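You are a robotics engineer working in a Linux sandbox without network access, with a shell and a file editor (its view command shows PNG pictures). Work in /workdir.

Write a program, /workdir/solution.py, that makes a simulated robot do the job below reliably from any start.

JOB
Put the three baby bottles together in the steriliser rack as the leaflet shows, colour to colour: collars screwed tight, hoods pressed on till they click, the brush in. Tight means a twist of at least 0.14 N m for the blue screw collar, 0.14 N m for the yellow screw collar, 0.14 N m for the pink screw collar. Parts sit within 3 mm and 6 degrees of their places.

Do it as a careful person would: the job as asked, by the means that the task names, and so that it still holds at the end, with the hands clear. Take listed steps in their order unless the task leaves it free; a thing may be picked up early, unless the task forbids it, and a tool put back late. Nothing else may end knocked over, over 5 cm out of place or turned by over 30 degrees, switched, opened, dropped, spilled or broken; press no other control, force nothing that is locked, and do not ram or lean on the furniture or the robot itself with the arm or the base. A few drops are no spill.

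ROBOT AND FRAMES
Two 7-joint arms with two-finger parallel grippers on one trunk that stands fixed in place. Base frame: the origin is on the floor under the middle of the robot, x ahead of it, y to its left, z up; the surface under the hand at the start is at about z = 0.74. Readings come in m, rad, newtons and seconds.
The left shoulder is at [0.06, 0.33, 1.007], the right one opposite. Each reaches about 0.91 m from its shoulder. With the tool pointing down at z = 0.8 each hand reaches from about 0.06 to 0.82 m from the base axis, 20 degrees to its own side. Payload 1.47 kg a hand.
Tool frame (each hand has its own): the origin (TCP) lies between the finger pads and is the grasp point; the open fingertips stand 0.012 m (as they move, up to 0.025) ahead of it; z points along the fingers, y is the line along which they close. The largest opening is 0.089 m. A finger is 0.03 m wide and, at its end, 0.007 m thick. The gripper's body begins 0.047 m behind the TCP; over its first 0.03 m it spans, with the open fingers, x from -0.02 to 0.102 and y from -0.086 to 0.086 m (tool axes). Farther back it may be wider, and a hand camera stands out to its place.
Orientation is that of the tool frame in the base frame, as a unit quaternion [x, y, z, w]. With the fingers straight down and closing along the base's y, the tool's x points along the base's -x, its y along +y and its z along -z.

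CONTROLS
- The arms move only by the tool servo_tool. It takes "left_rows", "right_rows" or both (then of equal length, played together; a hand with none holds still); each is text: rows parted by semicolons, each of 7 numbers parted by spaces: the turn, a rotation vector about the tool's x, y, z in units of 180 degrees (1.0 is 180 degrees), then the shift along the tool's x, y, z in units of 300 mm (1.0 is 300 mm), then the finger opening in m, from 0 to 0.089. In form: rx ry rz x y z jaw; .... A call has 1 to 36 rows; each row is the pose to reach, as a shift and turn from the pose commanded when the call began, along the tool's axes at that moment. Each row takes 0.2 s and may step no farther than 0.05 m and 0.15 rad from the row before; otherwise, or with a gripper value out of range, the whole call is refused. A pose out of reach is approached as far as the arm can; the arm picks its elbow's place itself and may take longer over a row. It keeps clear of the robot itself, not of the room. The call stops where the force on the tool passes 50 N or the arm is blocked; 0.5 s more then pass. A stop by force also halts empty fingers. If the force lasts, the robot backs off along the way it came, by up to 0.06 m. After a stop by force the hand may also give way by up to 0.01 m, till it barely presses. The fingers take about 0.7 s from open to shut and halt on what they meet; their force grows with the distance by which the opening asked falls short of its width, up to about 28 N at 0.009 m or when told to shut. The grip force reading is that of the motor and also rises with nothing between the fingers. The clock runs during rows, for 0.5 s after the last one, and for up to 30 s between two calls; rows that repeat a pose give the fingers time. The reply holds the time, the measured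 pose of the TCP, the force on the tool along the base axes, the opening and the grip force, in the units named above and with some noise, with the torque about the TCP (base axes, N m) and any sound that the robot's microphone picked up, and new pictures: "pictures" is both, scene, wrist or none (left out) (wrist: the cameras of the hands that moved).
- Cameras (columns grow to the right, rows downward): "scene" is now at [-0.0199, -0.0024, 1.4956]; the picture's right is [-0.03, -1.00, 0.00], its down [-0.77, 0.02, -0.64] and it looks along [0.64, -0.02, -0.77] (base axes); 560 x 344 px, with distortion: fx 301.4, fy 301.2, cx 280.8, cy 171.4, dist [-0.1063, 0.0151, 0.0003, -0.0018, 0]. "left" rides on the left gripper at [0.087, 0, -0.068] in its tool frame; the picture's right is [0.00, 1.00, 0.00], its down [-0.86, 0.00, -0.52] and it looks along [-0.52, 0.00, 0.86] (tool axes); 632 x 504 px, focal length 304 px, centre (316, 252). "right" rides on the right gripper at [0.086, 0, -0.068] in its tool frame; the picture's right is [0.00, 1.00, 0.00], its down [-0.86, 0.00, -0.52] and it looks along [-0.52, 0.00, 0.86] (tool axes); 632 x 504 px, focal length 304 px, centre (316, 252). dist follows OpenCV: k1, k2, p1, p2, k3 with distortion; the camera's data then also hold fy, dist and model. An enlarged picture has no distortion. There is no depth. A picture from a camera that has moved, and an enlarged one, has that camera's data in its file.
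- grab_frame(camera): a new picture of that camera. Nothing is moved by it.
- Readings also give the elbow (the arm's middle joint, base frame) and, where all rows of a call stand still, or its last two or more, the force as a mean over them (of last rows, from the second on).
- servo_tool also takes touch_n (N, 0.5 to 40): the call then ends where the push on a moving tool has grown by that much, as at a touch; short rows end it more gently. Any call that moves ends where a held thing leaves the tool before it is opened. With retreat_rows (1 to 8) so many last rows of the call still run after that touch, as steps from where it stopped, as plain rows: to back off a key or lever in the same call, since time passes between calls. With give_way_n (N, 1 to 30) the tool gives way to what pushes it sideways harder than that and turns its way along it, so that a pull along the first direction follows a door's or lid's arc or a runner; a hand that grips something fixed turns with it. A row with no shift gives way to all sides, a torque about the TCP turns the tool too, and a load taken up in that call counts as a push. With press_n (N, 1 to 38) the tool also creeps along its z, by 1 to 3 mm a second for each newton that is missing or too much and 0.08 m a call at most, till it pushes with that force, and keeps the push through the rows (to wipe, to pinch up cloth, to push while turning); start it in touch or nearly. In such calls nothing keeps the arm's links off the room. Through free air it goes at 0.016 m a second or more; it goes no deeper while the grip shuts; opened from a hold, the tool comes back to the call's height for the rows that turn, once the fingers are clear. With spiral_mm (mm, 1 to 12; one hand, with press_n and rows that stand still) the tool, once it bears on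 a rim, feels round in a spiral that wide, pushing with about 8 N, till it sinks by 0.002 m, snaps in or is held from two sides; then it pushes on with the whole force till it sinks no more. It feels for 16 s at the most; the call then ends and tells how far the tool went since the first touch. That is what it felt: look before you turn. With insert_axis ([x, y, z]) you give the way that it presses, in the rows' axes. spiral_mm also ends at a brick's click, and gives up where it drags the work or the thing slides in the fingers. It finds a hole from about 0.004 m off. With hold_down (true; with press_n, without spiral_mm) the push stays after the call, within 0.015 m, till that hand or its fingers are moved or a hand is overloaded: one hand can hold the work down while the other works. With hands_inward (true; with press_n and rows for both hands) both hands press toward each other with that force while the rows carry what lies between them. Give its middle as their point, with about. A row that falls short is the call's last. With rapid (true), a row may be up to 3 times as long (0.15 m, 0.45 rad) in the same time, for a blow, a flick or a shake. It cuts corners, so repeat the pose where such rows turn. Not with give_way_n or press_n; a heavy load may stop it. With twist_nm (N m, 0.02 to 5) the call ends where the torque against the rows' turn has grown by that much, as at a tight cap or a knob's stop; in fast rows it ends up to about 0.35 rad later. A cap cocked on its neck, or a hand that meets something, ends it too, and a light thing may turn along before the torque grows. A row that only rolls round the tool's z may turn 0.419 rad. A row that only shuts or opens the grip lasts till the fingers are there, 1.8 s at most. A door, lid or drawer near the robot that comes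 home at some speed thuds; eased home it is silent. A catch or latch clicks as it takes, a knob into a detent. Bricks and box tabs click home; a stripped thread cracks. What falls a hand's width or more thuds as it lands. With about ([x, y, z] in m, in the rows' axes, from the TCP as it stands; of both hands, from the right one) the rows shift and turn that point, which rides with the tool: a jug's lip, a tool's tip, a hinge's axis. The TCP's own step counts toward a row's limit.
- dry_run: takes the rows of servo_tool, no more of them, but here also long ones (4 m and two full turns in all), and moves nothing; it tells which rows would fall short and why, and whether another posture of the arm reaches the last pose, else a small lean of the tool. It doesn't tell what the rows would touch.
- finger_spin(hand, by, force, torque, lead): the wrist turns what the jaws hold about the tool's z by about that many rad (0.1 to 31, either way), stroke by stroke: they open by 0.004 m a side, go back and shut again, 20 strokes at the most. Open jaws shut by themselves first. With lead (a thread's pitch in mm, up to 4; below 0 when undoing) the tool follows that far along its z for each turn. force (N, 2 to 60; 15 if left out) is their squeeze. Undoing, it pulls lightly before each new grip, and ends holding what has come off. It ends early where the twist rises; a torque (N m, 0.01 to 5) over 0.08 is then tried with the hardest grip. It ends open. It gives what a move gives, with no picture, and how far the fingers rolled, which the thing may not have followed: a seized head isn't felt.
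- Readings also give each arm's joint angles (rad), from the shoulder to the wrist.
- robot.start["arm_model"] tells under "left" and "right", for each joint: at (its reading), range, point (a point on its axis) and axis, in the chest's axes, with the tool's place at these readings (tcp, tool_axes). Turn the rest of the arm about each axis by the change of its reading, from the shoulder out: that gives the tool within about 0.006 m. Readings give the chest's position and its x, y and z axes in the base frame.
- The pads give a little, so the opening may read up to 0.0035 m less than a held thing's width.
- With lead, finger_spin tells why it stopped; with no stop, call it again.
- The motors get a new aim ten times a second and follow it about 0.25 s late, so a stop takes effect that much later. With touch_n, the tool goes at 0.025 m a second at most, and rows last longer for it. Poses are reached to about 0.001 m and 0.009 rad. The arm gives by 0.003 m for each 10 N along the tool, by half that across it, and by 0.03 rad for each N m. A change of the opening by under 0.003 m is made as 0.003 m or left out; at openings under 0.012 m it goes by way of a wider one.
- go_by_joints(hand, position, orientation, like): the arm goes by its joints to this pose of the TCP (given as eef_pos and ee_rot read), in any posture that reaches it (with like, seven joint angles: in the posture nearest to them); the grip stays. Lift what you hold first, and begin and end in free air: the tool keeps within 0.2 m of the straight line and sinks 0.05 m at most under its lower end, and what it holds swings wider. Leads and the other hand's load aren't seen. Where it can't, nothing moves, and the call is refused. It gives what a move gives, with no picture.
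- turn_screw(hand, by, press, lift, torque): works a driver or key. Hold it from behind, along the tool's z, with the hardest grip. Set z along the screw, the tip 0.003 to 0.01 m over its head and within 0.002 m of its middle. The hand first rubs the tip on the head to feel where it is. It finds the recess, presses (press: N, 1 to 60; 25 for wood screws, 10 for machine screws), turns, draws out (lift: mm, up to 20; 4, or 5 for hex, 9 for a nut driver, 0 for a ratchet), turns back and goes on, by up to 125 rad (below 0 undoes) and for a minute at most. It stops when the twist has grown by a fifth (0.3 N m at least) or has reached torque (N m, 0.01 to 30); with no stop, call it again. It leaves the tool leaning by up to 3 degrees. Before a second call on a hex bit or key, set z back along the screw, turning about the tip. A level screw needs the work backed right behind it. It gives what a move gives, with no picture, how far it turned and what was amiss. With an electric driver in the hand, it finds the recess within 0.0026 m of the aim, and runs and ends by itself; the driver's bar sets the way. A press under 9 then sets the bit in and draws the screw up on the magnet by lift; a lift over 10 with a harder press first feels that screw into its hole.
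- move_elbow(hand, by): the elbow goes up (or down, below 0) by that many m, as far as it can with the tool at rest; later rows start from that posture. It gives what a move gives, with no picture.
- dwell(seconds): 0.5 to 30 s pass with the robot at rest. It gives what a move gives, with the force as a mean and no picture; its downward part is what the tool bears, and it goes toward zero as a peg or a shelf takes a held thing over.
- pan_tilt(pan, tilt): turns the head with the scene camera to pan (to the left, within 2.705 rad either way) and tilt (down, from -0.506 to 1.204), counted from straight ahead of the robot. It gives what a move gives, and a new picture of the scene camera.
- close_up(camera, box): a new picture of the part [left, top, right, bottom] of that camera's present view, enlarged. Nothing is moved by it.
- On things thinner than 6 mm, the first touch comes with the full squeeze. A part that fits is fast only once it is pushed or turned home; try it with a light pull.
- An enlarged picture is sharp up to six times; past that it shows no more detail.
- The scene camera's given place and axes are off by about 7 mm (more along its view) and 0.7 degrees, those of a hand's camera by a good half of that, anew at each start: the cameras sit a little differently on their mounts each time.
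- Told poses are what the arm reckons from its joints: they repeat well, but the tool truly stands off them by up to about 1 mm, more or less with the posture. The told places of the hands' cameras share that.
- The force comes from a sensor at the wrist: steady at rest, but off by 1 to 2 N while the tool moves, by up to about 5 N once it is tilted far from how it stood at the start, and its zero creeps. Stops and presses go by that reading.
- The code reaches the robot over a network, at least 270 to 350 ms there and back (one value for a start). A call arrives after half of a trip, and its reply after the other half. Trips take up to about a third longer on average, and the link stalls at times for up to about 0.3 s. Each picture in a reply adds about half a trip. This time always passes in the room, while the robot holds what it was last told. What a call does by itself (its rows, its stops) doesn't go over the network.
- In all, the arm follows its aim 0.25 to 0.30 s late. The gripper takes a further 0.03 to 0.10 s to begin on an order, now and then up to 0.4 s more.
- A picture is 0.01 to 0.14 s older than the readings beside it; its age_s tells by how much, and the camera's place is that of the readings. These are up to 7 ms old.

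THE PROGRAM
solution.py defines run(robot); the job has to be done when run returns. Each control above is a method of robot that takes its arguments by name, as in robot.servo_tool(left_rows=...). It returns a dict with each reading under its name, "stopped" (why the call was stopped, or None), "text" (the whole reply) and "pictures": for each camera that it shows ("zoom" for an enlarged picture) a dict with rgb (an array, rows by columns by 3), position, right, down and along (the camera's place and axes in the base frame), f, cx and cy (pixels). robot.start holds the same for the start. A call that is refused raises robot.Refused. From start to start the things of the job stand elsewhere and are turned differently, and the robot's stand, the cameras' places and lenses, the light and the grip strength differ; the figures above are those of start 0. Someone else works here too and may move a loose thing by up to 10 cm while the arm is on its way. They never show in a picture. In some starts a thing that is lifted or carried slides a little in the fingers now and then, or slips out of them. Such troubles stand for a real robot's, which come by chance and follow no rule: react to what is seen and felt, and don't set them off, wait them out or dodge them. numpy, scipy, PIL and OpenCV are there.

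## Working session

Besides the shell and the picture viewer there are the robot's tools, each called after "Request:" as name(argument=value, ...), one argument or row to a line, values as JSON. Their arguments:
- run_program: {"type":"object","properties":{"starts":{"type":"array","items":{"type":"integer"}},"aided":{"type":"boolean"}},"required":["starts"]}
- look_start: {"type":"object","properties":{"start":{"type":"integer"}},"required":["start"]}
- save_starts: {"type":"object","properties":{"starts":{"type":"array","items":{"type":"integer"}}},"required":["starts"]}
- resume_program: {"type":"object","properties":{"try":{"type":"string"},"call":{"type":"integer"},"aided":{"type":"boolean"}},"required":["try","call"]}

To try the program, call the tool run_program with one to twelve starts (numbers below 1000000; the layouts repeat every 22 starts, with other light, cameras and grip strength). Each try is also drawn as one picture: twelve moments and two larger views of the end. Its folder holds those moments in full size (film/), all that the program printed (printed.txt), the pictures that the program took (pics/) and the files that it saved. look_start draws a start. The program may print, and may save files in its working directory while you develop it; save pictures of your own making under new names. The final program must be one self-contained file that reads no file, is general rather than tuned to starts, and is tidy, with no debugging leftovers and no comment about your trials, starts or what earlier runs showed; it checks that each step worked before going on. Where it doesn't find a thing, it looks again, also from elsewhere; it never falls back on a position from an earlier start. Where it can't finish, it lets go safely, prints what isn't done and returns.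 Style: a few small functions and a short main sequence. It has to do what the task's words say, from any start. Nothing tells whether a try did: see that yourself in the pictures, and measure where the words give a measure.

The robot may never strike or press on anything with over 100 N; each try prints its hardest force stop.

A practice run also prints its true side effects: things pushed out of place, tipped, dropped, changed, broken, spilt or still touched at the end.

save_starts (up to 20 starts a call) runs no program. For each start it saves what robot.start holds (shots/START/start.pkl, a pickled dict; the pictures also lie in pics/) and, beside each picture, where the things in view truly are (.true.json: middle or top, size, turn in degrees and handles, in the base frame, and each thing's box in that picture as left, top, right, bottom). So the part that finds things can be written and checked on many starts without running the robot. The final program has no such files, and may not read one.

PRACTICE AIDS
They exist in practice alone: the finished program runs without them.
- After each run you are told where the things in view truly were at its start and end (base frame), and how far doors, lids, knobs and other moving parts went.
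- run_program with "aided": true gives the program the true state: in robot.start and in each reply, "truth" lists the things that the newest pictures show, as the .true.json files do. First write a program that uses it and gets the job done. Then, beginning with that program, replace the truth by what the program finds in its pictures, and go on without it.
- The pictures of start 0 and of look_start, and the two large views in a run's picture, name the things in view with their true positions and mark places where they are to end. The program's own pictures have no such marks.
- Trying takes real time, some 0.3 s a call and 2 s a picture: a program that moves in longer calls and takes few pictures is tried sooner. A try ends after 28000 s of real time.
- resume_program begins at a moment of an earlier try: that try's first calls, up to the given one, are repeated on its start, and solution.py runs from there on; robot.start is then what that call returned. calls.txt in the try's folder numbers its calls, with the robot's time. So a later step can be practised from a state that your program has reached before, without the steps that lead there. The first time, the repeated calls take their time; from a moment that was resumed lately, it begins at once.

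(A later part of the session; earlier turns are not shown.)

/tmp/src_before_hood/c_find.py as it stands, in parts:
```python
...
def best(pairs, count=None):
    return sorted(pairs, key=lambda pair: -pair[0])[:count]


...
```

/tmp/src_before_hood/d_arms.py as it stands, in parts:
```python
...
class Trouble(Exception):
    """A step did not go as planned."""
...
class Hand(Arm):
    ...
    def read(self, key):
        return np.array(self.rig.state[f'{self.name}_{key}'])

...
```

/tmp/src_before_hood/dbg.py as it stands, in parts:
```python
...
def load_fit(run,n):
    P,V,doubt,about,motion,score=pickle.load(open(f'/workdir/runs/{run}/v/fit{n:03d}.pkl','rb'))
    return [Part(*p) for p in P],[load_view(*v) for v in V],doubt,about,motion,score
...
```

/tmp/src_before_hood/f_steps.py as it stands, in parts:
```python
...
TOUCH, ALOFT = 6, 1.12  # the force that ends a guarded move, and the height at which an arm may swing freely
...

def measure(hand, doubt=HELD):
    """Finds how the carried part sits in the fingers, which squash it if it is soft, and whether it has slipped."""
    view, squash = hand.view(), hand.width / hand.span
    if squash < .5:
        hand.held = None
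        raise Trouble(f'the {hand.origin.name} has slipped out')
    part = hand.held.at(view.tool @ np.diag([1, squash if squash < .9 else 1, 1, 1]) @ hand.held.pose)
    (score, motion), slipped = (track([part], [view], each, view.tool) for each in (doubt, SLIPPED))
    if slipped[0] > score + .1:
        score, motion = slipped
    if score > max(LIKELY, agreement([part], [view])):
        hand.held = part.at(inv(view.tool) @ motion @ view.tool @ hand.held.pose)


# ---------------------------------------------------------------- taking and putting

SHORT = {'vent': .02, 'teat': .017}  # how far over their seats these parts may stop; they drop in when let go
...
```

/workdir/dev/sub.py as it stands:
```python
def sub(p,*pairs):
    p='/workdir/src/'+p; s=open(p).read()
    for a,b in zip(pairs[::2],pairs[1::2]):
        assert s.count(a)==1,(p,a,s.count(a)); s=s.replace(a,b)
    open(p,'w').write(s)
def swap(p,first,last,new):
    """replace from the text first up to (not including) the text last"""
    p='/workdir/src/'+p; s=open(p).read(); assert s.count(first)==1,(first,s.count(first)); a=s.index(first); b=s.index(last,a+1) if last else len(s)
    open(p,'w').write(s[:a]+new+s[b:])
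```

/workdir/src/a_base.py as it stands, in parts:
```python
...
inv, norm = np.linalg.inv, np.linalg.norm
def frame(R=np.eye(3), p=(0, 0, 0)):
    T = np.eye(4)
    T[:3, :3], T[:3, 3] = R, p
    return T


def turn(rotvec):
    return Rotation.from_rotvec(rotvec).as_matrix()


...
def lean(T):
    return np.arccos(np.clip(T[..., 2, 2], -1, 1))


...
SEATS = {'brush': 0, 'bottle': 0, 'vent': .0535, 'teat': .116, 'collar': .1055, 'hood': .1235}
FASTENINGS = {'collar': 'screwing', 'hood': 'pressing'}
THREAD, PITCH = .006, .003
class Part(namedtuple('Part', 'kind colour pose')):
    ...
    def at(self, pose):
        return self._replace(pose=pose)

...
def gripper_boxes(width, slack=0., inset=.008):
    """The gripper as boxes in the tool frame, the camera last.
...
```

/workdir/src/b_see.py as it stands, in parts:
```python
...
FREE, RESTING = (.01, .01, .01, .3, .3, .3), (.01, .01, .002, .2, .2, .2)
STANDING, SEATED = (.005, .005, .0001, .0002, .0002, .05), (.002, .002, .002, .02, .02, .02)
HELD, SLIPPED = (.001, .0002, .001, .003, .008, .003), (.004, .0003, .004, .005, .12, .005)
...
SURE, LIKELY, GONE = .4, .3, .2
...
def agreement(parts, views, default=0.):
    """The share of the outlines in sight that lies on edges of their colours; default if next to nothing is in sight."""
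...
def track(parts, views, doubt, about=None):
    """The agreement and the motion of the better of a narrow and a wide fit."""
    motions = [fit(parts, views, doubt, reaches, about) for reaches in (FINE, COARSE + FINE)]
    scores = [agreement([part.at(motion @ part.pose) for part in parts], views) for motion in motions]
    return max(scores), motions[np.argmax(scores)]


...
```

```bash
cd /workdir; python3 - <<'E'
exec(open('/workdir/dev/sub.py').read())
swap('f_steps.py','def measure(','# ---------------------------------------------------------------- taking','''def measure(hand, doubt=HELD):
    """Finds how the carried part sits in the fingers, which squash it if it is soft, and whether it has slipped."""
    view, squash = hand.view(), hand.width / hand.span
    if squash < .5:
        hand.held = None
        raise Trouble(f'the {hand.origin.name} has slipped out')
    shaped = view.tool @ np.diag([1, squash if hand.held.kind in SOFT else 1, 1, 1])
    guesses = [(LIKELY, hand.held.pose), (agreement([hand.held.at(shaped @ hand.held.pose)], [view]), hand.held.pose)]
    for each, tilt, penalty in (doubt, 0, 0), (SLIPPED, 0, .08), (SLIPPED, -.2, .1), (SLIPPED, .2, .1):
        pose = frame(turn(Y * tilt)) @ hand.held.pose
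        score, motion = track([hand.held.at(shaped @ pose)], [view], each, view.tool)
        guesses.append((score - penalty, inv(view.tool) @ motion @ view.tool @ pose))
    hand.held = hand.held.at(best(guesses)[0][1])


''')
sub('a_base.py',"FASTENINGS =","SOFT = ('teat', 'hood')\nFASTENINGS =")
E
src/py <<'E'
for n in (9,11,14,17,20,23,49,51,54):
    P,V,doubt,about,motion,score=load_fit('033_start7',n); v=V[-1]
    w=pickle.load(open(pickle.load(open(f'/workdir/runs/033_start7/v/fit{n:03d}.pkl','rb'))[1][0][0],'rb'))[2]
    t=min((t for t in v.truth if t['name'].endswith('hood')),key=lambda t:norm(P[0].middle-t['centre']))
    v.screens=[(v.tool,gripper_boxes(w,inset=0)[:-2])]
    class H: width=w; span=.049; held=P[0].at(inv(v.tool)@P[0].pose); view=lambda: v
    t0=time.time(); measure(H,doubt); q=H.held.at(v.tool@H.held.pose)
    print(n,w,np.round((q.middle-t['centre'])*1000,1),f"{np.degrees(lean(q.pose)):.1f}/{t['tilt']}",f'{agreement([H.held.at(v.tool@np.diag([1,w/.049,1,1])@H.held.pose)],[v]):.2f} {time.time()-t0:.1f}s')
for n in (57,):
    P,V,doubt,about,motion,score=load_fit('033_start7',n); v=V[-1]
    t=min((t for t in v.truth if t['name'].endswith('hood')),key=lambda t:norm(P[0].middle-t['centre']))
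    for d in (SEATED,FREE):
        s,m=track(P,V,d); q=P[0].at(m@P[0].pose); print(f'{s:.2f} {np.round((q.middle-t["centre"])*1000,1)} {np.degrees(lean(q.pose)):.1f}')
E
```

```text
9 0.0461 [-1.6 -0.3 -0.6] 0.4/2 0.86 0.2s
11 0.0461 [-0.8 -0.2 -0.6] 15.9/16 0.83 0.2s
14 0.0461 [-0.6 -0.2 -1.1] 16.5/16 0.86 0.2s
17 0.0493 [-0.9 -0.4  0. ] 0.2/6 0.77 0.2s
20 0.0493 [ 0.1  0.1 -0.8] 10.4/10 0.83 0.2s
23 0.0493 [-1.2 -0.6  0.2] 0.6/9 0.73 0.2s
49 0.0464 [ 0.9 -0.2  0. ] 20.9/21 0.88 0.2s
51 0.0464 [-0.7 -0.5 -1.1] 1.0/2 0.80 0.2s
54 0.0464 [-0.7 -0.5 -1.1] 1.3/2 0.78 0.2s
0.79 [-1.1  0.9  1.9] 0.9
0.79 [-0.4  2.4  4.3] 4.3
```

```bash
cd /workdir; sed -i 's/(doubt, 0, 0), (SLIPPED, 0, .08), (SLIPPED, -.2, .1), (SLIPPED, .2, .1):/(doubt, 0, 0), (SLIPPED, 0, .05), (SLIPPED, -.2, .06), (SLIPPED, .2, .06):/' src/f_steps.py; src/build dev "MOST=4"
```

```text
1463 lines
```

Request:
run_program(
  starts=[0,1,10,19],
  aided=true,
)

```text
start 0: the program ran to its end; ended at 300 s after 81 calls; force stops 0; side effects: baby bottle blue is still touched; picture: runs/034_start0/film.png
truly, at the start (base frame, m): blue baby bottle middle [0.625, -0.441, 0.768], turned 180.0 degrees; vent tube middle [0.739, 0.248, 0.766], turned 45.0 degrees; rubber teat middle [0.577, 0.398, 0.773], turned -179.0 degrees; yellow baby bottle middle [0.667, 0.245, 0.808], turned 89.0 degrees; vent tube middle [0.448, 0.022, 0.777], turned -136.0 degrees; rubber teat middle [0.655, 0.392, 0.773], turned 11.0 degrees; pink baby bottle middle [0.757, -0.279, 0.808], turned -118.0 degrees; vent tube middle [0.782, 0.475, 0.754], turned -56.0 degrees; rubber teat middle [0.464, 0.316, 0.773], turned 25.0 degrees; teat brush middle [0.643, -0.157, 0.808], turned -163.0 degrees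; blue screw collar middle [0.462, -0.157, 0.766], turned 25.0 degrees; blue bottle hood middle [0.679, 0.161, 0.773], turned -109.0 degrees; yellow screw collar middle [0.493, -0.361, 0.762], turned 17.0 degrees; yellow bottle hood middle [0.602, -0.222, 0.773], turned 67.0 degrees; pink screw collar middle [0.448, -0.265, 0.764], turned 138.0 degrees; pink bottle hood middle [0.552, 0.326, 0.773], turned -2.0 degrees
truly, at the end (base frame, m): blue baby bottle middle [0.423, 0.154, 1.101], turned -135.0 degrees; vent tube middle [0.739, 0.248, 0.766], turned 45.0 degrees; rubber teat middle [0.577, 0.398, 0.773], turned -179.0 degrees; yellow baby bottle middle [0.544, 0.053, 0.816], turned 73.0 degrees; vent tube middle [0.448, 0.022, 0.777], turned -136.0 degrees; rubber teat middle [0.655, 0.392, 0.773], turned 11.0 degrees; pink baby bottle middle [0.544, -0.042, 0.816], turned -73.0 degrees; rubber teat middle [0.464, 0.316, 0.773], turned 25.0 degrees; teat brush middle [0.605, 0.006, 0.816], turned -142.0 degrees; blue screw collar middle [0.462, -0.157, 0.766], turned 25.0 degrees; blue bottle hood middle [0.679, 0.161, 0.773], turned -109.0 degrees; yellow screw collar middle [0.493, -0.361, 0.762], turned 17.0 degrees; yellow bottle hood middle [0.602, -0.222, 0.773], turned 67.0 degrees; pink screw collar middle [0.448, -0.265, 0.764], turned 138.0 degrees; pink bottle hood middle [0.552, 0.326, 0.773], turned -2.0 degrees; steriliser rack middle [0.566, 0.053, 0.77], turned -90.0 degrees
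survey #4 rack [0.5429 0.0536 0.76  ] 16 loose; 0 done
== brush socket #4 t=15.4 real=58
== bottle yellow #16 t=80.9 real=99
== bottle pink #28 t=123.6 real=136
== bottle blue #41 t=167.3 real=172
('bottle', 'blue'): stopped in row 1 (right hand): the held thing left the tool; the commanded pose is now the measured one
survey #55 rack [0.5427 0.0539 0.76  ] 13 loose; 3 done
== bottle blue #55 t=220.4 real=217
('bottle', 'blue'): the left arm finds no way
('bottle', 'blue'): the left arm finds no way
('bottle', 'blue'): the left arm finds no way
('bottle', 'blue'): the left arm finds no way
Not done: bottle (blue), vent (yellow), vent (pink), vent (blue), teat (yellow), teat (pink), teat (blue), collar (yellow), collar (pink), collar (blue), screwing (yellow), screwing (pink), screwing (blue), hood (yellow), hood (pink), hood (blue), pressing (yellow), pressing (pink), pressing (blue)
real 295 s, sim 299.2 s

start 1: the program ran to its end; ended at 1314 s after 383 calls; force stops 0; side effects: none; picture: runs/034_start1/film.png
truly, at the start (base frame, m): blue baby bottle middle [0.681, -0.312, 0.808], turned 89.0 degrees; vent tube middle [0.553, 0.405, 0.766], turned -168.0 degrees; rubber teat middle [0.793, 0.352, 0.768], turned 4.0 degrees; yellow baby bottle middle [0.677, 0.178, 0.808], turned -173.0 degrees; vent tube middle [0.672, 0.414, 0.766], turned -51.0 degrees; rubber teat middle [0.414, 0.332, 0.752], turned -103.0 degrees; pink baby bottle middle [0.69, -0.046, 0.808], turned 170.0 degrees; vent tube middle [0.452, 0.02, 0.777], turned -169.0 degrees; rubber teat middle [0.626, 0.263, 0.773], turned -25.0 degrees; teat brush middle [0.823, -0.209, 0.796], turned 30.0 degrees; blue screw collar middle [0.501, -0.137, 0.766], turned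 119.0 degrees; blue bottle hood middle [0.683, 0.042, 0.773], turned -148.0 degrees; yellow screw collar middle [0.464, -0.347, 0.762], turned -77.0 degrees; yellow bottle hood middle [0.614, -0.298, 0.773], turned -88.0 degrees; pink screw collar middle [0.616, -0.222, 0.766], turned 178.0 degrees; pink bottle hood middle [0.763, 0.434, 0.773], turned 176.0 degrees
truly, at the end (base frame, m): blue baby bottle middle [0.544, 0.147, 0.816], turned 150.0 degrees; yellow baby bottle middle [0.544, 0.053, 0.816], turned 167.0 degrees; pink baby bottle middle [0.544, -0.042, 0.816], turned 170.0 degrees; teat brush middle [0.606, 0.006, 0.816], turned 53.0 degrees; blue screw collar middle [0.544, 0.147, 0.874], turned 155.0 degrees; blue bottle hood middle [0.544, 0.147, 0.904], turned -125.0 degrees; yellow screw collar middle [0.544, 0.053, 0.874], turned 66.0 degrees; yellow bottle hood middle [0.544, 0.053, 0.904], turned -38.0 degrees; pink screw collar middle [0.544, -0.042, 0.874], turned -175.0 degrees; pink bottle hood middle [0.544, -0.042, 0.904], turned 121.0 degrees
survey #4 rack [0.5431 0.053  0.76  ] 16 loose; 0 done
== brush socket #4 t=14.9 real=38
== bottle yellow #20 t=74.4 real=83
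== bottle pink #32 t=115.7 real=124
== bottle blue #45 t=161.3 real=164
== vent yellow #57 t=200.6 real=199
== vent pink #68 t=246.3 real=256
== vent blue #81 t=294.9 real=299
== teat yellow #92 t=334.6 real=330
('teat', 'yellow'): the teat is not where it was
survey #101 rack [0.5426 0.0525 0.76  ] 9 loose; 7 done
== teat pink #101 t=370.3 real=360
== teat blue #113 t=413.3 real=397
== teat yellow #125 t=452.4 real=435
== collar yellow #136 t=487.3 real=468
== collar pink #149 t=538.8 real=518
== collar blue #160 t=575.8 real=560
== screwing yellow #177 t=638.1 real=620
== screwing pink #221 t=767.5 real=888
== screwing blue #264 t=892.5 real=1127
== hood yellow #308 t=1022.6 real=1327
== hood pink #319 t=1064.4 real=1362
('hood', 'pink'): the part does not sit in its place
survey #336 rack [0.5431 0.0532 0.76  ] 2 loose; 17 done
== hood blue #336 t=1128.3 real=1411
== hood pink #348 t=1177.8 real=1450
== pressing yellow #359 t=1228.1 real=1502
== pressing pink #364 t=1245.6 real=1517
== pressing blue #369 t=1261.8 real=1534
survey #381 rack [0.5443 0.0521 0.76  ] 0 loose; 22 done
Not done: nothing
real 1582 s, sim 1313.6 s

start 10: the program ran to its end; ended at 292 s after 77 calls; force stops 0; side effects: none; picture: runs/034_start10/film.png
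truly, at the start (base frame, m): blue baby bottle middle [0.694, -0.259, 0.808], turned 109.0 degrees; vent tube middle [0.454, 0.131, 0.76], turned 31.0 degrees; rubber teat middle [0.442, 0.414, 0.767], turned 177.0 degrees; yellow baby bottle middle [0.613, 0.26, 0.808], turned -117.0 degrees; vent tube middle [0.774, 0.392, 0.76], turned -128.0 degrees; rubber teat middle [0.677, 0.04, 0.773], turned 3.0 degrees; pink baby bottle middle [0.875, -0.226, 0.768], turned -88.0 degrees; vent tube middle [0.445, 0.223, 0.759], turned 104.0 degrees; rubber teat middle [0.733, 0.08, 0.773], turned 176.0 degrees; teat brush middle [0.735, -0.059, 0.808], turned 35.0 degrees; blue screw collar middle [0.502, -0.165, 0.766], turned 179.0 degrees; blue bottle hood middle [0.683, 0.446, 0.773], turned 128.0 degrees; yellow screw collar middle [0.619, -0.32, 0.766], turned 92.0 degrees; yellow bottle hood middle [0.481, -0.289, 0.773], turned 40.0 degrees; pink screw collar middle [0.596, -0.224, 0.766], turned -24.0 degrees; pink bottle hood middle [0.468, 0.259, 0.773], turned 18.0 degrees
truly, at the end (base frame, m): blue baby bottle middle [0.543, 0.148, 0.816], turned 152.0 degrees; vent tube middle [0.452, 0.13, 0.76], turned 33.0 degrees; rubber teat middle [0.442, 0.414, 0.767], turned 177.0 degrees; yellow baby bottle middle [0.543, 0.053, 0.816], turned -151.0 degrees; vent tube middle [0.774, 0.392, 0.76], turned -128.0 degrees; rubber teat middle [0.677, 0.04, 0.773], turned 3.0 degrees; pink baby bottle middle [0.839, -0.175, 0.768], turned -90.0 degrees; vent tube middle [0.445, 0.223, 0.759], turned 104.0 degrees; rubber teat middle [0.733, 0.08, 0.773], turned 176.0 degrees; teat brush middle [0.604, 0.006, 0.816], turned 55.0 degrees; blue screw collar middle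 [0.502, -0.165, 0.766], turned 179.0 degrees; blue bottle hood middle [0.683, 0.446, 0.773], turned 128.0 degrees; yellow screw collar middle [0.619, -0.32, 0.766], turned 92.0 degrees; yellow bottle hood middle [0.481, -0.289, 0.773], turned 40.0 degrees; pink screw collar middle [0.596, -0.224, 0.766], turned -24.0 degrees; pink bottle hood middle [0.468, 0.259, 0.773], turned 18.0 degrees
survey #4 rack [0.5424 0.0525 0.76  ] 16 loose; 0 done
== brush socket #4 t=14.8 real=45
== bottle yellow #17 t=70.2 real=84
== bottle pink #29 t=110.8 real=122
('bottle', 'pink'): stopped in row 4 (right hand): the held thing left the tool; the commanded pose is now the measured one
survey #43 rack [0.5423 0.0523 0.76  ] 14 loose; 2 done
== bottle blue #43 t=161.0 real=164
== bottle pink #56 t=207.7 real=200
('bottle', 'pink'): there is no way to handle the pink bottle
survey #63 rack [0.5417 0.052  0.76  ] 13 loose; 3 done
== bottle pink #63 t=231.1 real=223
('bottle', 'pink'): there is no way to handle the pink bottle
survey #69 rack [0.542  0.0518 0.76  ] 13 loose; 3 done
== bottle pink #69 t=258.5 real=243
('bottle', 'pink'): there is no way to handle the pink bottle
survey #75 rack [0.5415 0.0522 0.76  ] 13 loose; 3 done
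== bottle pink #75 t=282.1 real=261
('bottle', 'pink'): there is no way to handle the pink bottle
Not done: bottle (pink), vent (yellow), vent (pink), vent (blue), teat (yellow), teat (pink), teat (blue), collar (yellow), collar (pink), collar (blue), screwing (yellow), screwing (pink), screwing (blue), hood (yellow), hood (pink), hood (blue), pressing (yellow), pressing (pink), pressing (blue)
real 266 s, sim 291.9 s

start 19: the program ran to its end; ended at 550 s after 154 calls; force stops 0; side effects: none; picture: runs/034_start19/film.png
truly, at the start (base frame, m): blue baby bottle middle [0.814, -0.209, 0.796], turned 87.0 degrees; vent tube middle [0.655, 0.382, 0.766], turned 161.0 degrees; rubber teat middle [0.713, 0.234, 0.773], turned 15.0 degrees; yellow baby bottle middle [0.685, 0.07, 0.808], turned -161.0 degrees; vent tube middle [0.753, 0.501, 0.754], turned 162.0 degrees; rubber teat middle [0.482, 0.467, 0.768], turned -64.0 degrees; pink baby bottle middle [0.729, -0.107, 0.808], turned -74.0 degrees; vent tube middle [0.47, 0.377, 0.762], turned -86.0 degrees; rubber teat middle [0.545, 0.336, 0.773], turned 127.0 degrees; teat brush middle [0.681, -0.032, 0.808], turned -128.0 degrees; blue screw collar middle [0.535, -0.14, 0.766], turned 62.0 degrees; blue bottle hood middle [0.378, 0.303, 0.761], turned 20.0 degrees; yellow screw collar middle [0.598, -0.306, 0.766], turned 177.0 degrees; yellow bottle hood middle [0.614, -0.194, 0.773], turned 178.0 degrees; pink screw collar middle [0.444, -0.014, 0.762], turned 136.0 degrees; pink bottle hood middle [0.729, 0.351, 0.773], turned 176.0 degrees
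truly, at the end (base frame, m): blue baby bottle middle [0.552, 0.154, 0.816], turned 122.0 degrees; vent tube middle [0.548, 0.059, 0.851], turned 132.0 degrees; rubber teat middle [0.713, 0.234, 0.773], turned 15.0 degrees; yellow baby bottle middle [0.548, 0.059, 0.816], turned 175.0 degrees; vent tube middle [0.559, 0.161, 0.855], turned 21.0 degrees; rubber teat middle [0.482, 0.467, 0.768], turned -64.0 degrees; pink baby bottle middle [0.543, -0.035, 0.816], turned -56.0 degrees; vent tube middle [0.276, 0.178, 0.754], turned -61.0 degrees; rubber teat middle [0.545, 0.336, 0.773], turned 127.0 degrees; teat brush middle [0.607, 0.009, 0.816], turned -126.0 degrees; blue screw collar middle [0.535, -0.14, 0.766], turned 62.0 degrees; blue bottle hood middle [0.378, 0.303, 0.761], turned 20.0 degrees; yellow screw collar middle [0.598, -0.306, 0.766], turned 177.0 degrees; yellow bottle hood middle [0.614, -0.194, 0.773], turned 178.0 degrees; pink screw collar middle [0.444, -0.014, 0.762], turned 135.0 degrees; pink bottle hood middle [0.729, 0.351, 0.773], turned 176.0 degrees
survey #4 rack [0.5435 0.0536 0.76  ] 16 loose; 0 done
== brush socket #4 t=15.8 real=55
== bottle yellow #17 t=82.7 real=101
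== bottle pink #29 t=121.1 real=137
== bottle blue #42 t=165.4 real=178
== vent yellow #57 t=207.5 real=217
== vent pink #69 t=256.0 real=261
('vent', 'pink'): the left arm finds no way
survey #86 rack [0.5433 0.0518 0.76  ] 11 loose; 5 done
== vent blue #86 t=319.5 real=311
('vent', 'blue'): the left arm finds no way
survey #103 rack [0.5432 0.052  0.76  ] 11 loose; 5 done
== vent pink #103 t=383.8 real=359
('vent', 'pink'): the left arm finds no way
survey #120 rack [0.544  0.0519 0.76  ] 11 loose; 5 done
== vent blue #120 t=445.6 real=400
== vent pink #132 t=494.3 real=443
('vent', 'pink'): the left arm finds no way
('vent', 'pink'): the left arm finds no way
real 488 s, sim 549.8 s
```

```bash
cd /workdir; cat > t2 <<'E'
#!/bin/bash
# t2 run from to [width]: trace without forces/moments, with fits
./tr $1 $2 $3 400 | sed -E 's/ M=\[[^]]*\]//g; s/ g=[0-9.]+//g; s/ t=[0-9.]+//; s/ +/ /g; s/out of reach,approached as far as the arm can/OOR/; s/the force on the tool changed by as much as was asked.*/TOUCH/' | cut -c1-${4:-210}
E
chmod +x t2; sed -i 's/| grep -v .*| cut/| grep -v "^ *File\\|^    [a-z_]*[ ,(.]\\|^ *[~^]" | cut/' tr; ./t2 034_start0 41 81;  ./fits 034_start0 41 81
```

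```text
#41 {pic,r7} p=[0.5278,-0.0572,0.9521] F=[0.1,-0.1,-0.1] w=0.0647 q=[0.89,0.09,-0.39,2.06,0.15,0.74,-0.38] 
 == bottle blue #41 real=172
#42 {pic,r16} p=[0.6262,-0.4993,0.8826] F=[0.1,0.3,-0.1] w=0.0647 q=[-0.15,0.72,-0.46,1.34,0.73,1.49,-2.33] 
#43 {pic,r3,touch_n: 6} p=[0.633,-0.4819,0.8103] F=[0.2,0.5,-0.4] w=0.0647 q=[-0.2,0.96,-0.4,1.13,0.72,1.58,-2.21] 
#44 {r3,touch_n: 6} p=[0.6253,-0.4594,0.7738] F=[0.2,0.1,0.1] w=0.0647 q=[-0.11,0.82,-0.39,1.51,0.84,1.26,-2.43] 
#45 {r1} p=[0.6253,-0.4596,0.7741] F=[0.1,0.0,0.1] w=0.0548 q=[-0.11,0.82,-0.39,1.51,0.84,1.26,-2.43] 
#46 {pic,r4} p=[0.6255,-0.4592,0.8242] F=[0.1,0.3,-0.7] w=0.0548 q=[-0.11,0.73,-0.41,1.5,0.79,1.33,-2.38] 
#47 {pic,r28} p=[0.5036,0.1699,0.9254] F=[-0.5,-0.4,0.2] w=0.0539 q=[1.38,0.83,-0.38,1.28,-0.81,1.26,-1.19] 
#48 {pic,r3,touch_n: 6} p=[0.5155,0.1632,0.9081] F=[-0.8,-0.2,0.2] w=0.0 q=[1.36,0.85,-0.37,1.3,-0.82,1.22,-1.18] stopped in row 1 (right hand): the held thing left the tool
 TROUBLE stopped in row 1 (right hand): the held thing left the tool
#49 {r1} p=[0.5159,0.1628,0.9084] F=[-0.6,-0.6,0.3] w=0.0653 q=[1.36,0.84,-0.37,1.3,-0.82,1.22,-1.17] 
#50 {pic,r7} p=[0.4554,0.1957,0.9889] F=[-0.1,-0.8,0.0] w=0.0653 q=[1.44,0.79,-0.34,1.16,-0.79,1.44,-1.26] 
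#51 {r27} p=[0.2996,-0.3559,1.0601] F=[-0.2,0.3,-0.5] w=0.0653 q=[0.78,-1.01,-0.5,2.41,-0.42,1.68,0.45] 
#52 {pic,l15,r15} p=[0.5103,0.2798,1.0602] F=[0.0,-0.2,-0.5] w=0.0887 q=[0.74,-0.11,-0.59,1.87,-0.07,1.36,-1.4] p=[0.5101,-0.0999,1.06] F=[-0.3,0.0,0.0] w=0.0887 q=[1.42,0.16,-1.04,1.67,0.14,1.39,-1.2] 
#53 {pic,l16,r16} p=[0.58,0.4903,1.0302] F=[-0.1,0.1,-0.4] w=0.0887 q=[0.45,-0.14,-0.76,2.17,0.12,0.59,-0.42] p=[0.5397,-0.0203,1.0298] F=[-0.3,-0.4,0.0] w=0.0887 q=[2.08,0.2,-1.48,2.0,-0.17,0.7,0.74] 
#54 {pic,l9,r9} p=[0.5605,0.2197,1.0303] F=[0.2,-0.2,-0.4] w=0.0887 q=[0.47,-0.22,-0.21,2.28,-0.31,0.58,0.47] p=[0.5897,-0.3002,1.03] F=[-0.5,-0.3,-0.3] w=0.0887 q=[2.36,0.24,-2.33,2.23,0.26,0.56,-0.13] 
#55 {pic,l14,r14} p=[0.4203,0.4002,1.0299] F=[0.3,-0.2,-0.4] w=0.0887 q=[0.36,-0.59,-0.46,2.39,-0.27,1.13,0.04] p=[0.42,-0.2005,1.0302] F=[-0.2,0.2,-0.2] w=0.0887 q=[2.52,0.7,-2.36,2.32,0.49,1.21,-0.07] 
 == bottle blue #55 real=217
#56 {r25} p=[0.2998,-0.3562,1.0605] F=[-0.3,0.0,-0.4] w=0.0887 q=[2.22,0.98,-2.68,2.42,0.38,1.65,-0.61] 
#57 {r4} p=[0.4206,-0.3562,1.1203] F=[-0.5,-0.2,-0.2] w=0.0887 q=[2.07,0.55,-2.44,1.96,0.35,1.62,-0.43] 
#58 real=229 go_by {hand: right} p=[0.4201,-0.3557,1.1202] F=[-0.3,-0.3,-0.6] w=0.0887 q=[-0.07,-0.38,-0.0,1.97,0.0,1.55,-0.07] 
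#59 {r5} p=[0.2998,-0.3566,1.0594] F=[-0.3,0.1,-0.4] w=0.0887 q=[-0.08,-0.83,-0.02,2.44,-0.02,1.52,-0.09] 
#60 {l25} p=[0.2474,0.0922,0.9172] F=[0.2,-0.1,-0.2] w=0.0647 q=[1.25,-0.83,-0.17,2.96,-0.73,0.79,-1.33] 
#61 {pic,l9} p=[0.202,0.0114,0.8876] F=[0.2,0.0,-0.4] w=0.0647 q=[1.41,-0.52,-0.19,2.89,-0.94,0.5,-1.73] 
#62 {pic,l3,touch_n: 6} p=[0.2141,-0.0004,0.8133] F=[0.4,-0.4,-0.6] w=0.0647 q=[1.24,-0.14,-0.11,2.79,-1.43,0.31,-1.27] 
#63 {l2,touch_n: 6} p=[0.2362,-0.0138,0.7738] F=[0.4,-0.2,-0.3] w=0.0647 q=[1.22,0.09,-0.11,2.65,-1.7,0.3,-1.03] 
#64 {l1} p=[0.2358,-0.0133,0.7738] F=[-0.3,-0.1,2.1] w=0.0539 q=[1.22,0.08,-0.11,2.65,-1.7,0.3,-1.02] 
#65 {pic,l4} p=[0.2355,-0.013,0.823] F=[0.1,-0.3,-0.8] w=0.0539 q=[1.22,-0.12,-0.1,2.73,-1.34,0.33,-1.41] 
#66 {l26} p=[0.4579,0.1378,0.9379] F=[0.5,0.0,-0.9] w=0.0539 q=[1.31,-0.41,-0.88,2.92,0.18,-0.41,-0.8] 
#67 {pic,l7} p=[0.4981,0.1649,0.9258] F=[0.1,-0.5,-1.0] w=0.0539 q=[2.27,-0.08,-1.88,2.88,0.08,-0.81,-0.11] 
#68 {l5} p=[0.4978,0.1648,1.1202] F=[0.0,-0.7,-0.5] w=0.0539 q=[2.47,0.54,-2.58,2.31,-1.82,-0.62,1.85] 
 TROUBLE the left arm finds no way
#69 {l21} p=[0.3638,0.1575,0.8649] F=[0.4,-0.1,-0.9] w=0.0539 q=[2.1,-0.43,-2.45,2.86,-1.49,-0.78,-0.09] 
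#70 {l6} p=[0.421,0.1575,1.1205] F=[0.4,-0.4,-0.9] w=0.0539 q=[2.06,0.26,-2.35,2.21,-1.85,-1.34,1.18] 
#71 {l12} p=[0.3654,0.1594,0.8646] F=[-0.2,-0.2,-0.6] w=0.0539 q=[2.06,-0.45,-2.41,2.84,-1.53,-0.75,-0.06] 
#72 {l7} p=[0.4221,0.1599,1.1209] F=[0.3,-0.4,-0.5] w=0.0539 q=[1.98,0.26,-2.28,2.2,-1.84,-1.37,1.17] 
#73 {l12} p=[0.3645,0.158,0.8635] F=[0.3,-0.3,-0.5] w=0.0539 q=[2.02,-0.48,-2.38,2.85,-1.53,-0.72,-0.08] 
#74 {l7} p=[0.4189,0.1589,1.1211] F=[0.3,0.1,-0.3] w=0.0539 q=[1.93,0.3,-2.25,2.22,-1.81,-1.4,1.15] 
#75 {l12} p=[0.3642,0.1585,0.8645] F=[0.5,-0.4,-0.4] w=0.0539 q=[1.96,-0.5,-2.33,2.85,-1.54,-0.69,-0.08] 
#76 {l7} p=[0.4202,0.1588,1.1199] F=[0.6,-0.4,-0.5] w=0.0539 q=[1.87,0.32,-2.2,2.22,-1.8,-1.42,1.15] 
41 fit51 pink bottle n=1 was=0.00 score=0.00 d=[0. 0. 0.] rot=0.0 err=[-0.9 0.2 0. ] tilt 0.0/0
41 fit52 pink bottle n=1 was=0.00 score=0.00 d=[0. 0. 0.] rot=0.0 err=[-0.9 0.2 0. ] tilt 0.0/0
41 == bottle blue #41 t=167.3 real=172
41 way right cost=1.3 w=0.055 slant=60 tilt=29 p=[0.6256 -0.4606 0.7727] q=[-0.53 0.78 0.19 1.54 0.38 1.08 -2.19]
42 fit53 blue bottle n=1 was=0.53 score=0.92 d=[-0.6 1.7 0.4] rot=2.6 err=[-0.1 1.4 -1.1] tilt 91.7/90
43 fit54 blue bottle n=2 was=0.92 score=0.94 d=[-0.2 -0.3 0.5] rot=0.3 err=[-0.3 1.1 -0.6] tilt 91.4/90
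46 fit55 held blue bottle n=1 was=0.50 score=0.90 d=[0.6 -0.8 -0.3] rot=0.4 err=[-0.4 0.7 -0. ] tilt 91.2/90
46 fit56 held blue bottle n=1 was=0.50 score=0.90 d=[0.6 -0.8 -0.3] rot=0.4 err=[-0.4 0.7 -0. ] tilt 91.2/90
46 fit57 held blue bottle n=1 was=0.06 score=0.90 d=[0.5 0.8 3.5] rot=11.0 err=[-0.4 0.7 -0. ] tilt 91.1/90
46 fit58 held blue bottle n=1 was=0.17 score=0.90 d=[0.7 -1.5 -4.4] rot=11.7 err=[-0.4 0.7 -0. ] tilt 91.2/90
46 way right cost=1.4 w=0.055 slant=60 tilt=60 p=[0.5375 0.1515 0.8348] q=[1.1 0.94 -0.04 1.27 -1.1 1.26 -1. ]
47 fit59 held blue bottle n=1 was=0.28 score=0.84 d=[-3.4 1.8 -2.6] rot=1.0 err=[-0. -0.5 -1. ] tilt 1.0/3
47 fit60 held blue bottle n=1 was=0.28 score=0.84 d=[-3.5 1.9 -2.5] rot=1.6 err=[-0.2 -0.4 -0.9] tilt 1.6/3
47 fit61 held blue bottle n=1 was=0.07 score=0.84 d=[-6.7 3.6 -4.2] rot=9.8 err=[-0.2 -0.4 -0.9] tilt 1.6/3
47 fit62 held blue bottle n=1 was=0.06 score=0.84 d=[-0.1 0. -1.6] rot=12.9 err=[-0.2 -0.4 -0.9] tilt 1.6/3
47 fit63 blue ring n=1 was=0.34 score=0.86 d=[-0.2 -0. -1.1] rot=0.0 
48 TROUBLE stopped in row 1 (right hand): the held thing left the tool; the commanded pose is now the measured one
55 fit64 pink bottle n=4 was=0.58 score=0.60 d=[0.2 -0.3 0.7] rot=0.3 err=[0.3 0.6 0.7] tilt 0.3/0
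55 fit65 pink bottle n=4 was=0.58 score=0.60 d=[0.2 -0.3 0.7] rot=0.4 err=[0.3 0.6 0.7] tilt 0.4/0
55 fit66 yellow bottle n=2 was=0.39 score=0.87 d=[1.8 -0.1 0.3] rot=0.5 err=[0.5 0.8 0.3] tilt 0.5/0
55 fit67 yellow bottle n=2 was=0.39 score=0.87 d=[2. -0.1 0.1] rot=0.8 err=[0.7 0.8 0.1] tilt 0.8/0
55 == bottle blue #55 t=220.4 real=217
55 way left cost=1.1 w=0.055 slant=60 tilt=30 p=[0.2354 -0.0109 0.7785] q=[1.09 0.06 -0.04 2.66 -1.82 0.23 -0.9 ]
61 fit68 blue bottle n=1 was=0.07 score=0.83 d=[-2.7 -1.2 -3.5] rot=1.1 err=[0.8 -0.9 1.1] tilt 90.4/90
62 fit69 blue bottle n=2 was=0.67 score=0.78 d=[1.1 -0.8 -0.9] rot=0.1 err=[1.9 -1.8 0.2] tilt 90.4/90
65 fit70 held blue bottle n=1 was=0.00 score=0.00 d=[0. 0. 0.] rot=0.0 err=[1.6 -3.1 -0.1] tilt 90.4/90
65 fit71 held blue bottle n=1 was=0.00 score=0.00 d=[0. 0. 0.] rot=0.0 err=[1.6 -3.1 -0.1] tilt 90.4/90
65 fit72 held blue bottle n=1 was=0.00 score=0.00 d=[0. 0. 0.] rot=0.0 err=[2.1 -3.8 3.7] tilt 101.8/90
65 fit73 held blue bottle n=1 was=0.00 score=0.00 d=[0. 0. 0.] rot=0.0 err=[0.5 -1.9 -3.7] tilt 79.0/90
65 way left cost=1.4 w=0.055 slant=60 tilt=60 p=[0.5352 0.1502 0.8347] q=[0.35 0.51 -0. 2.66 -0.02 -1.07 -0. ]
68 TROUBLE the left arm finds no way
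```

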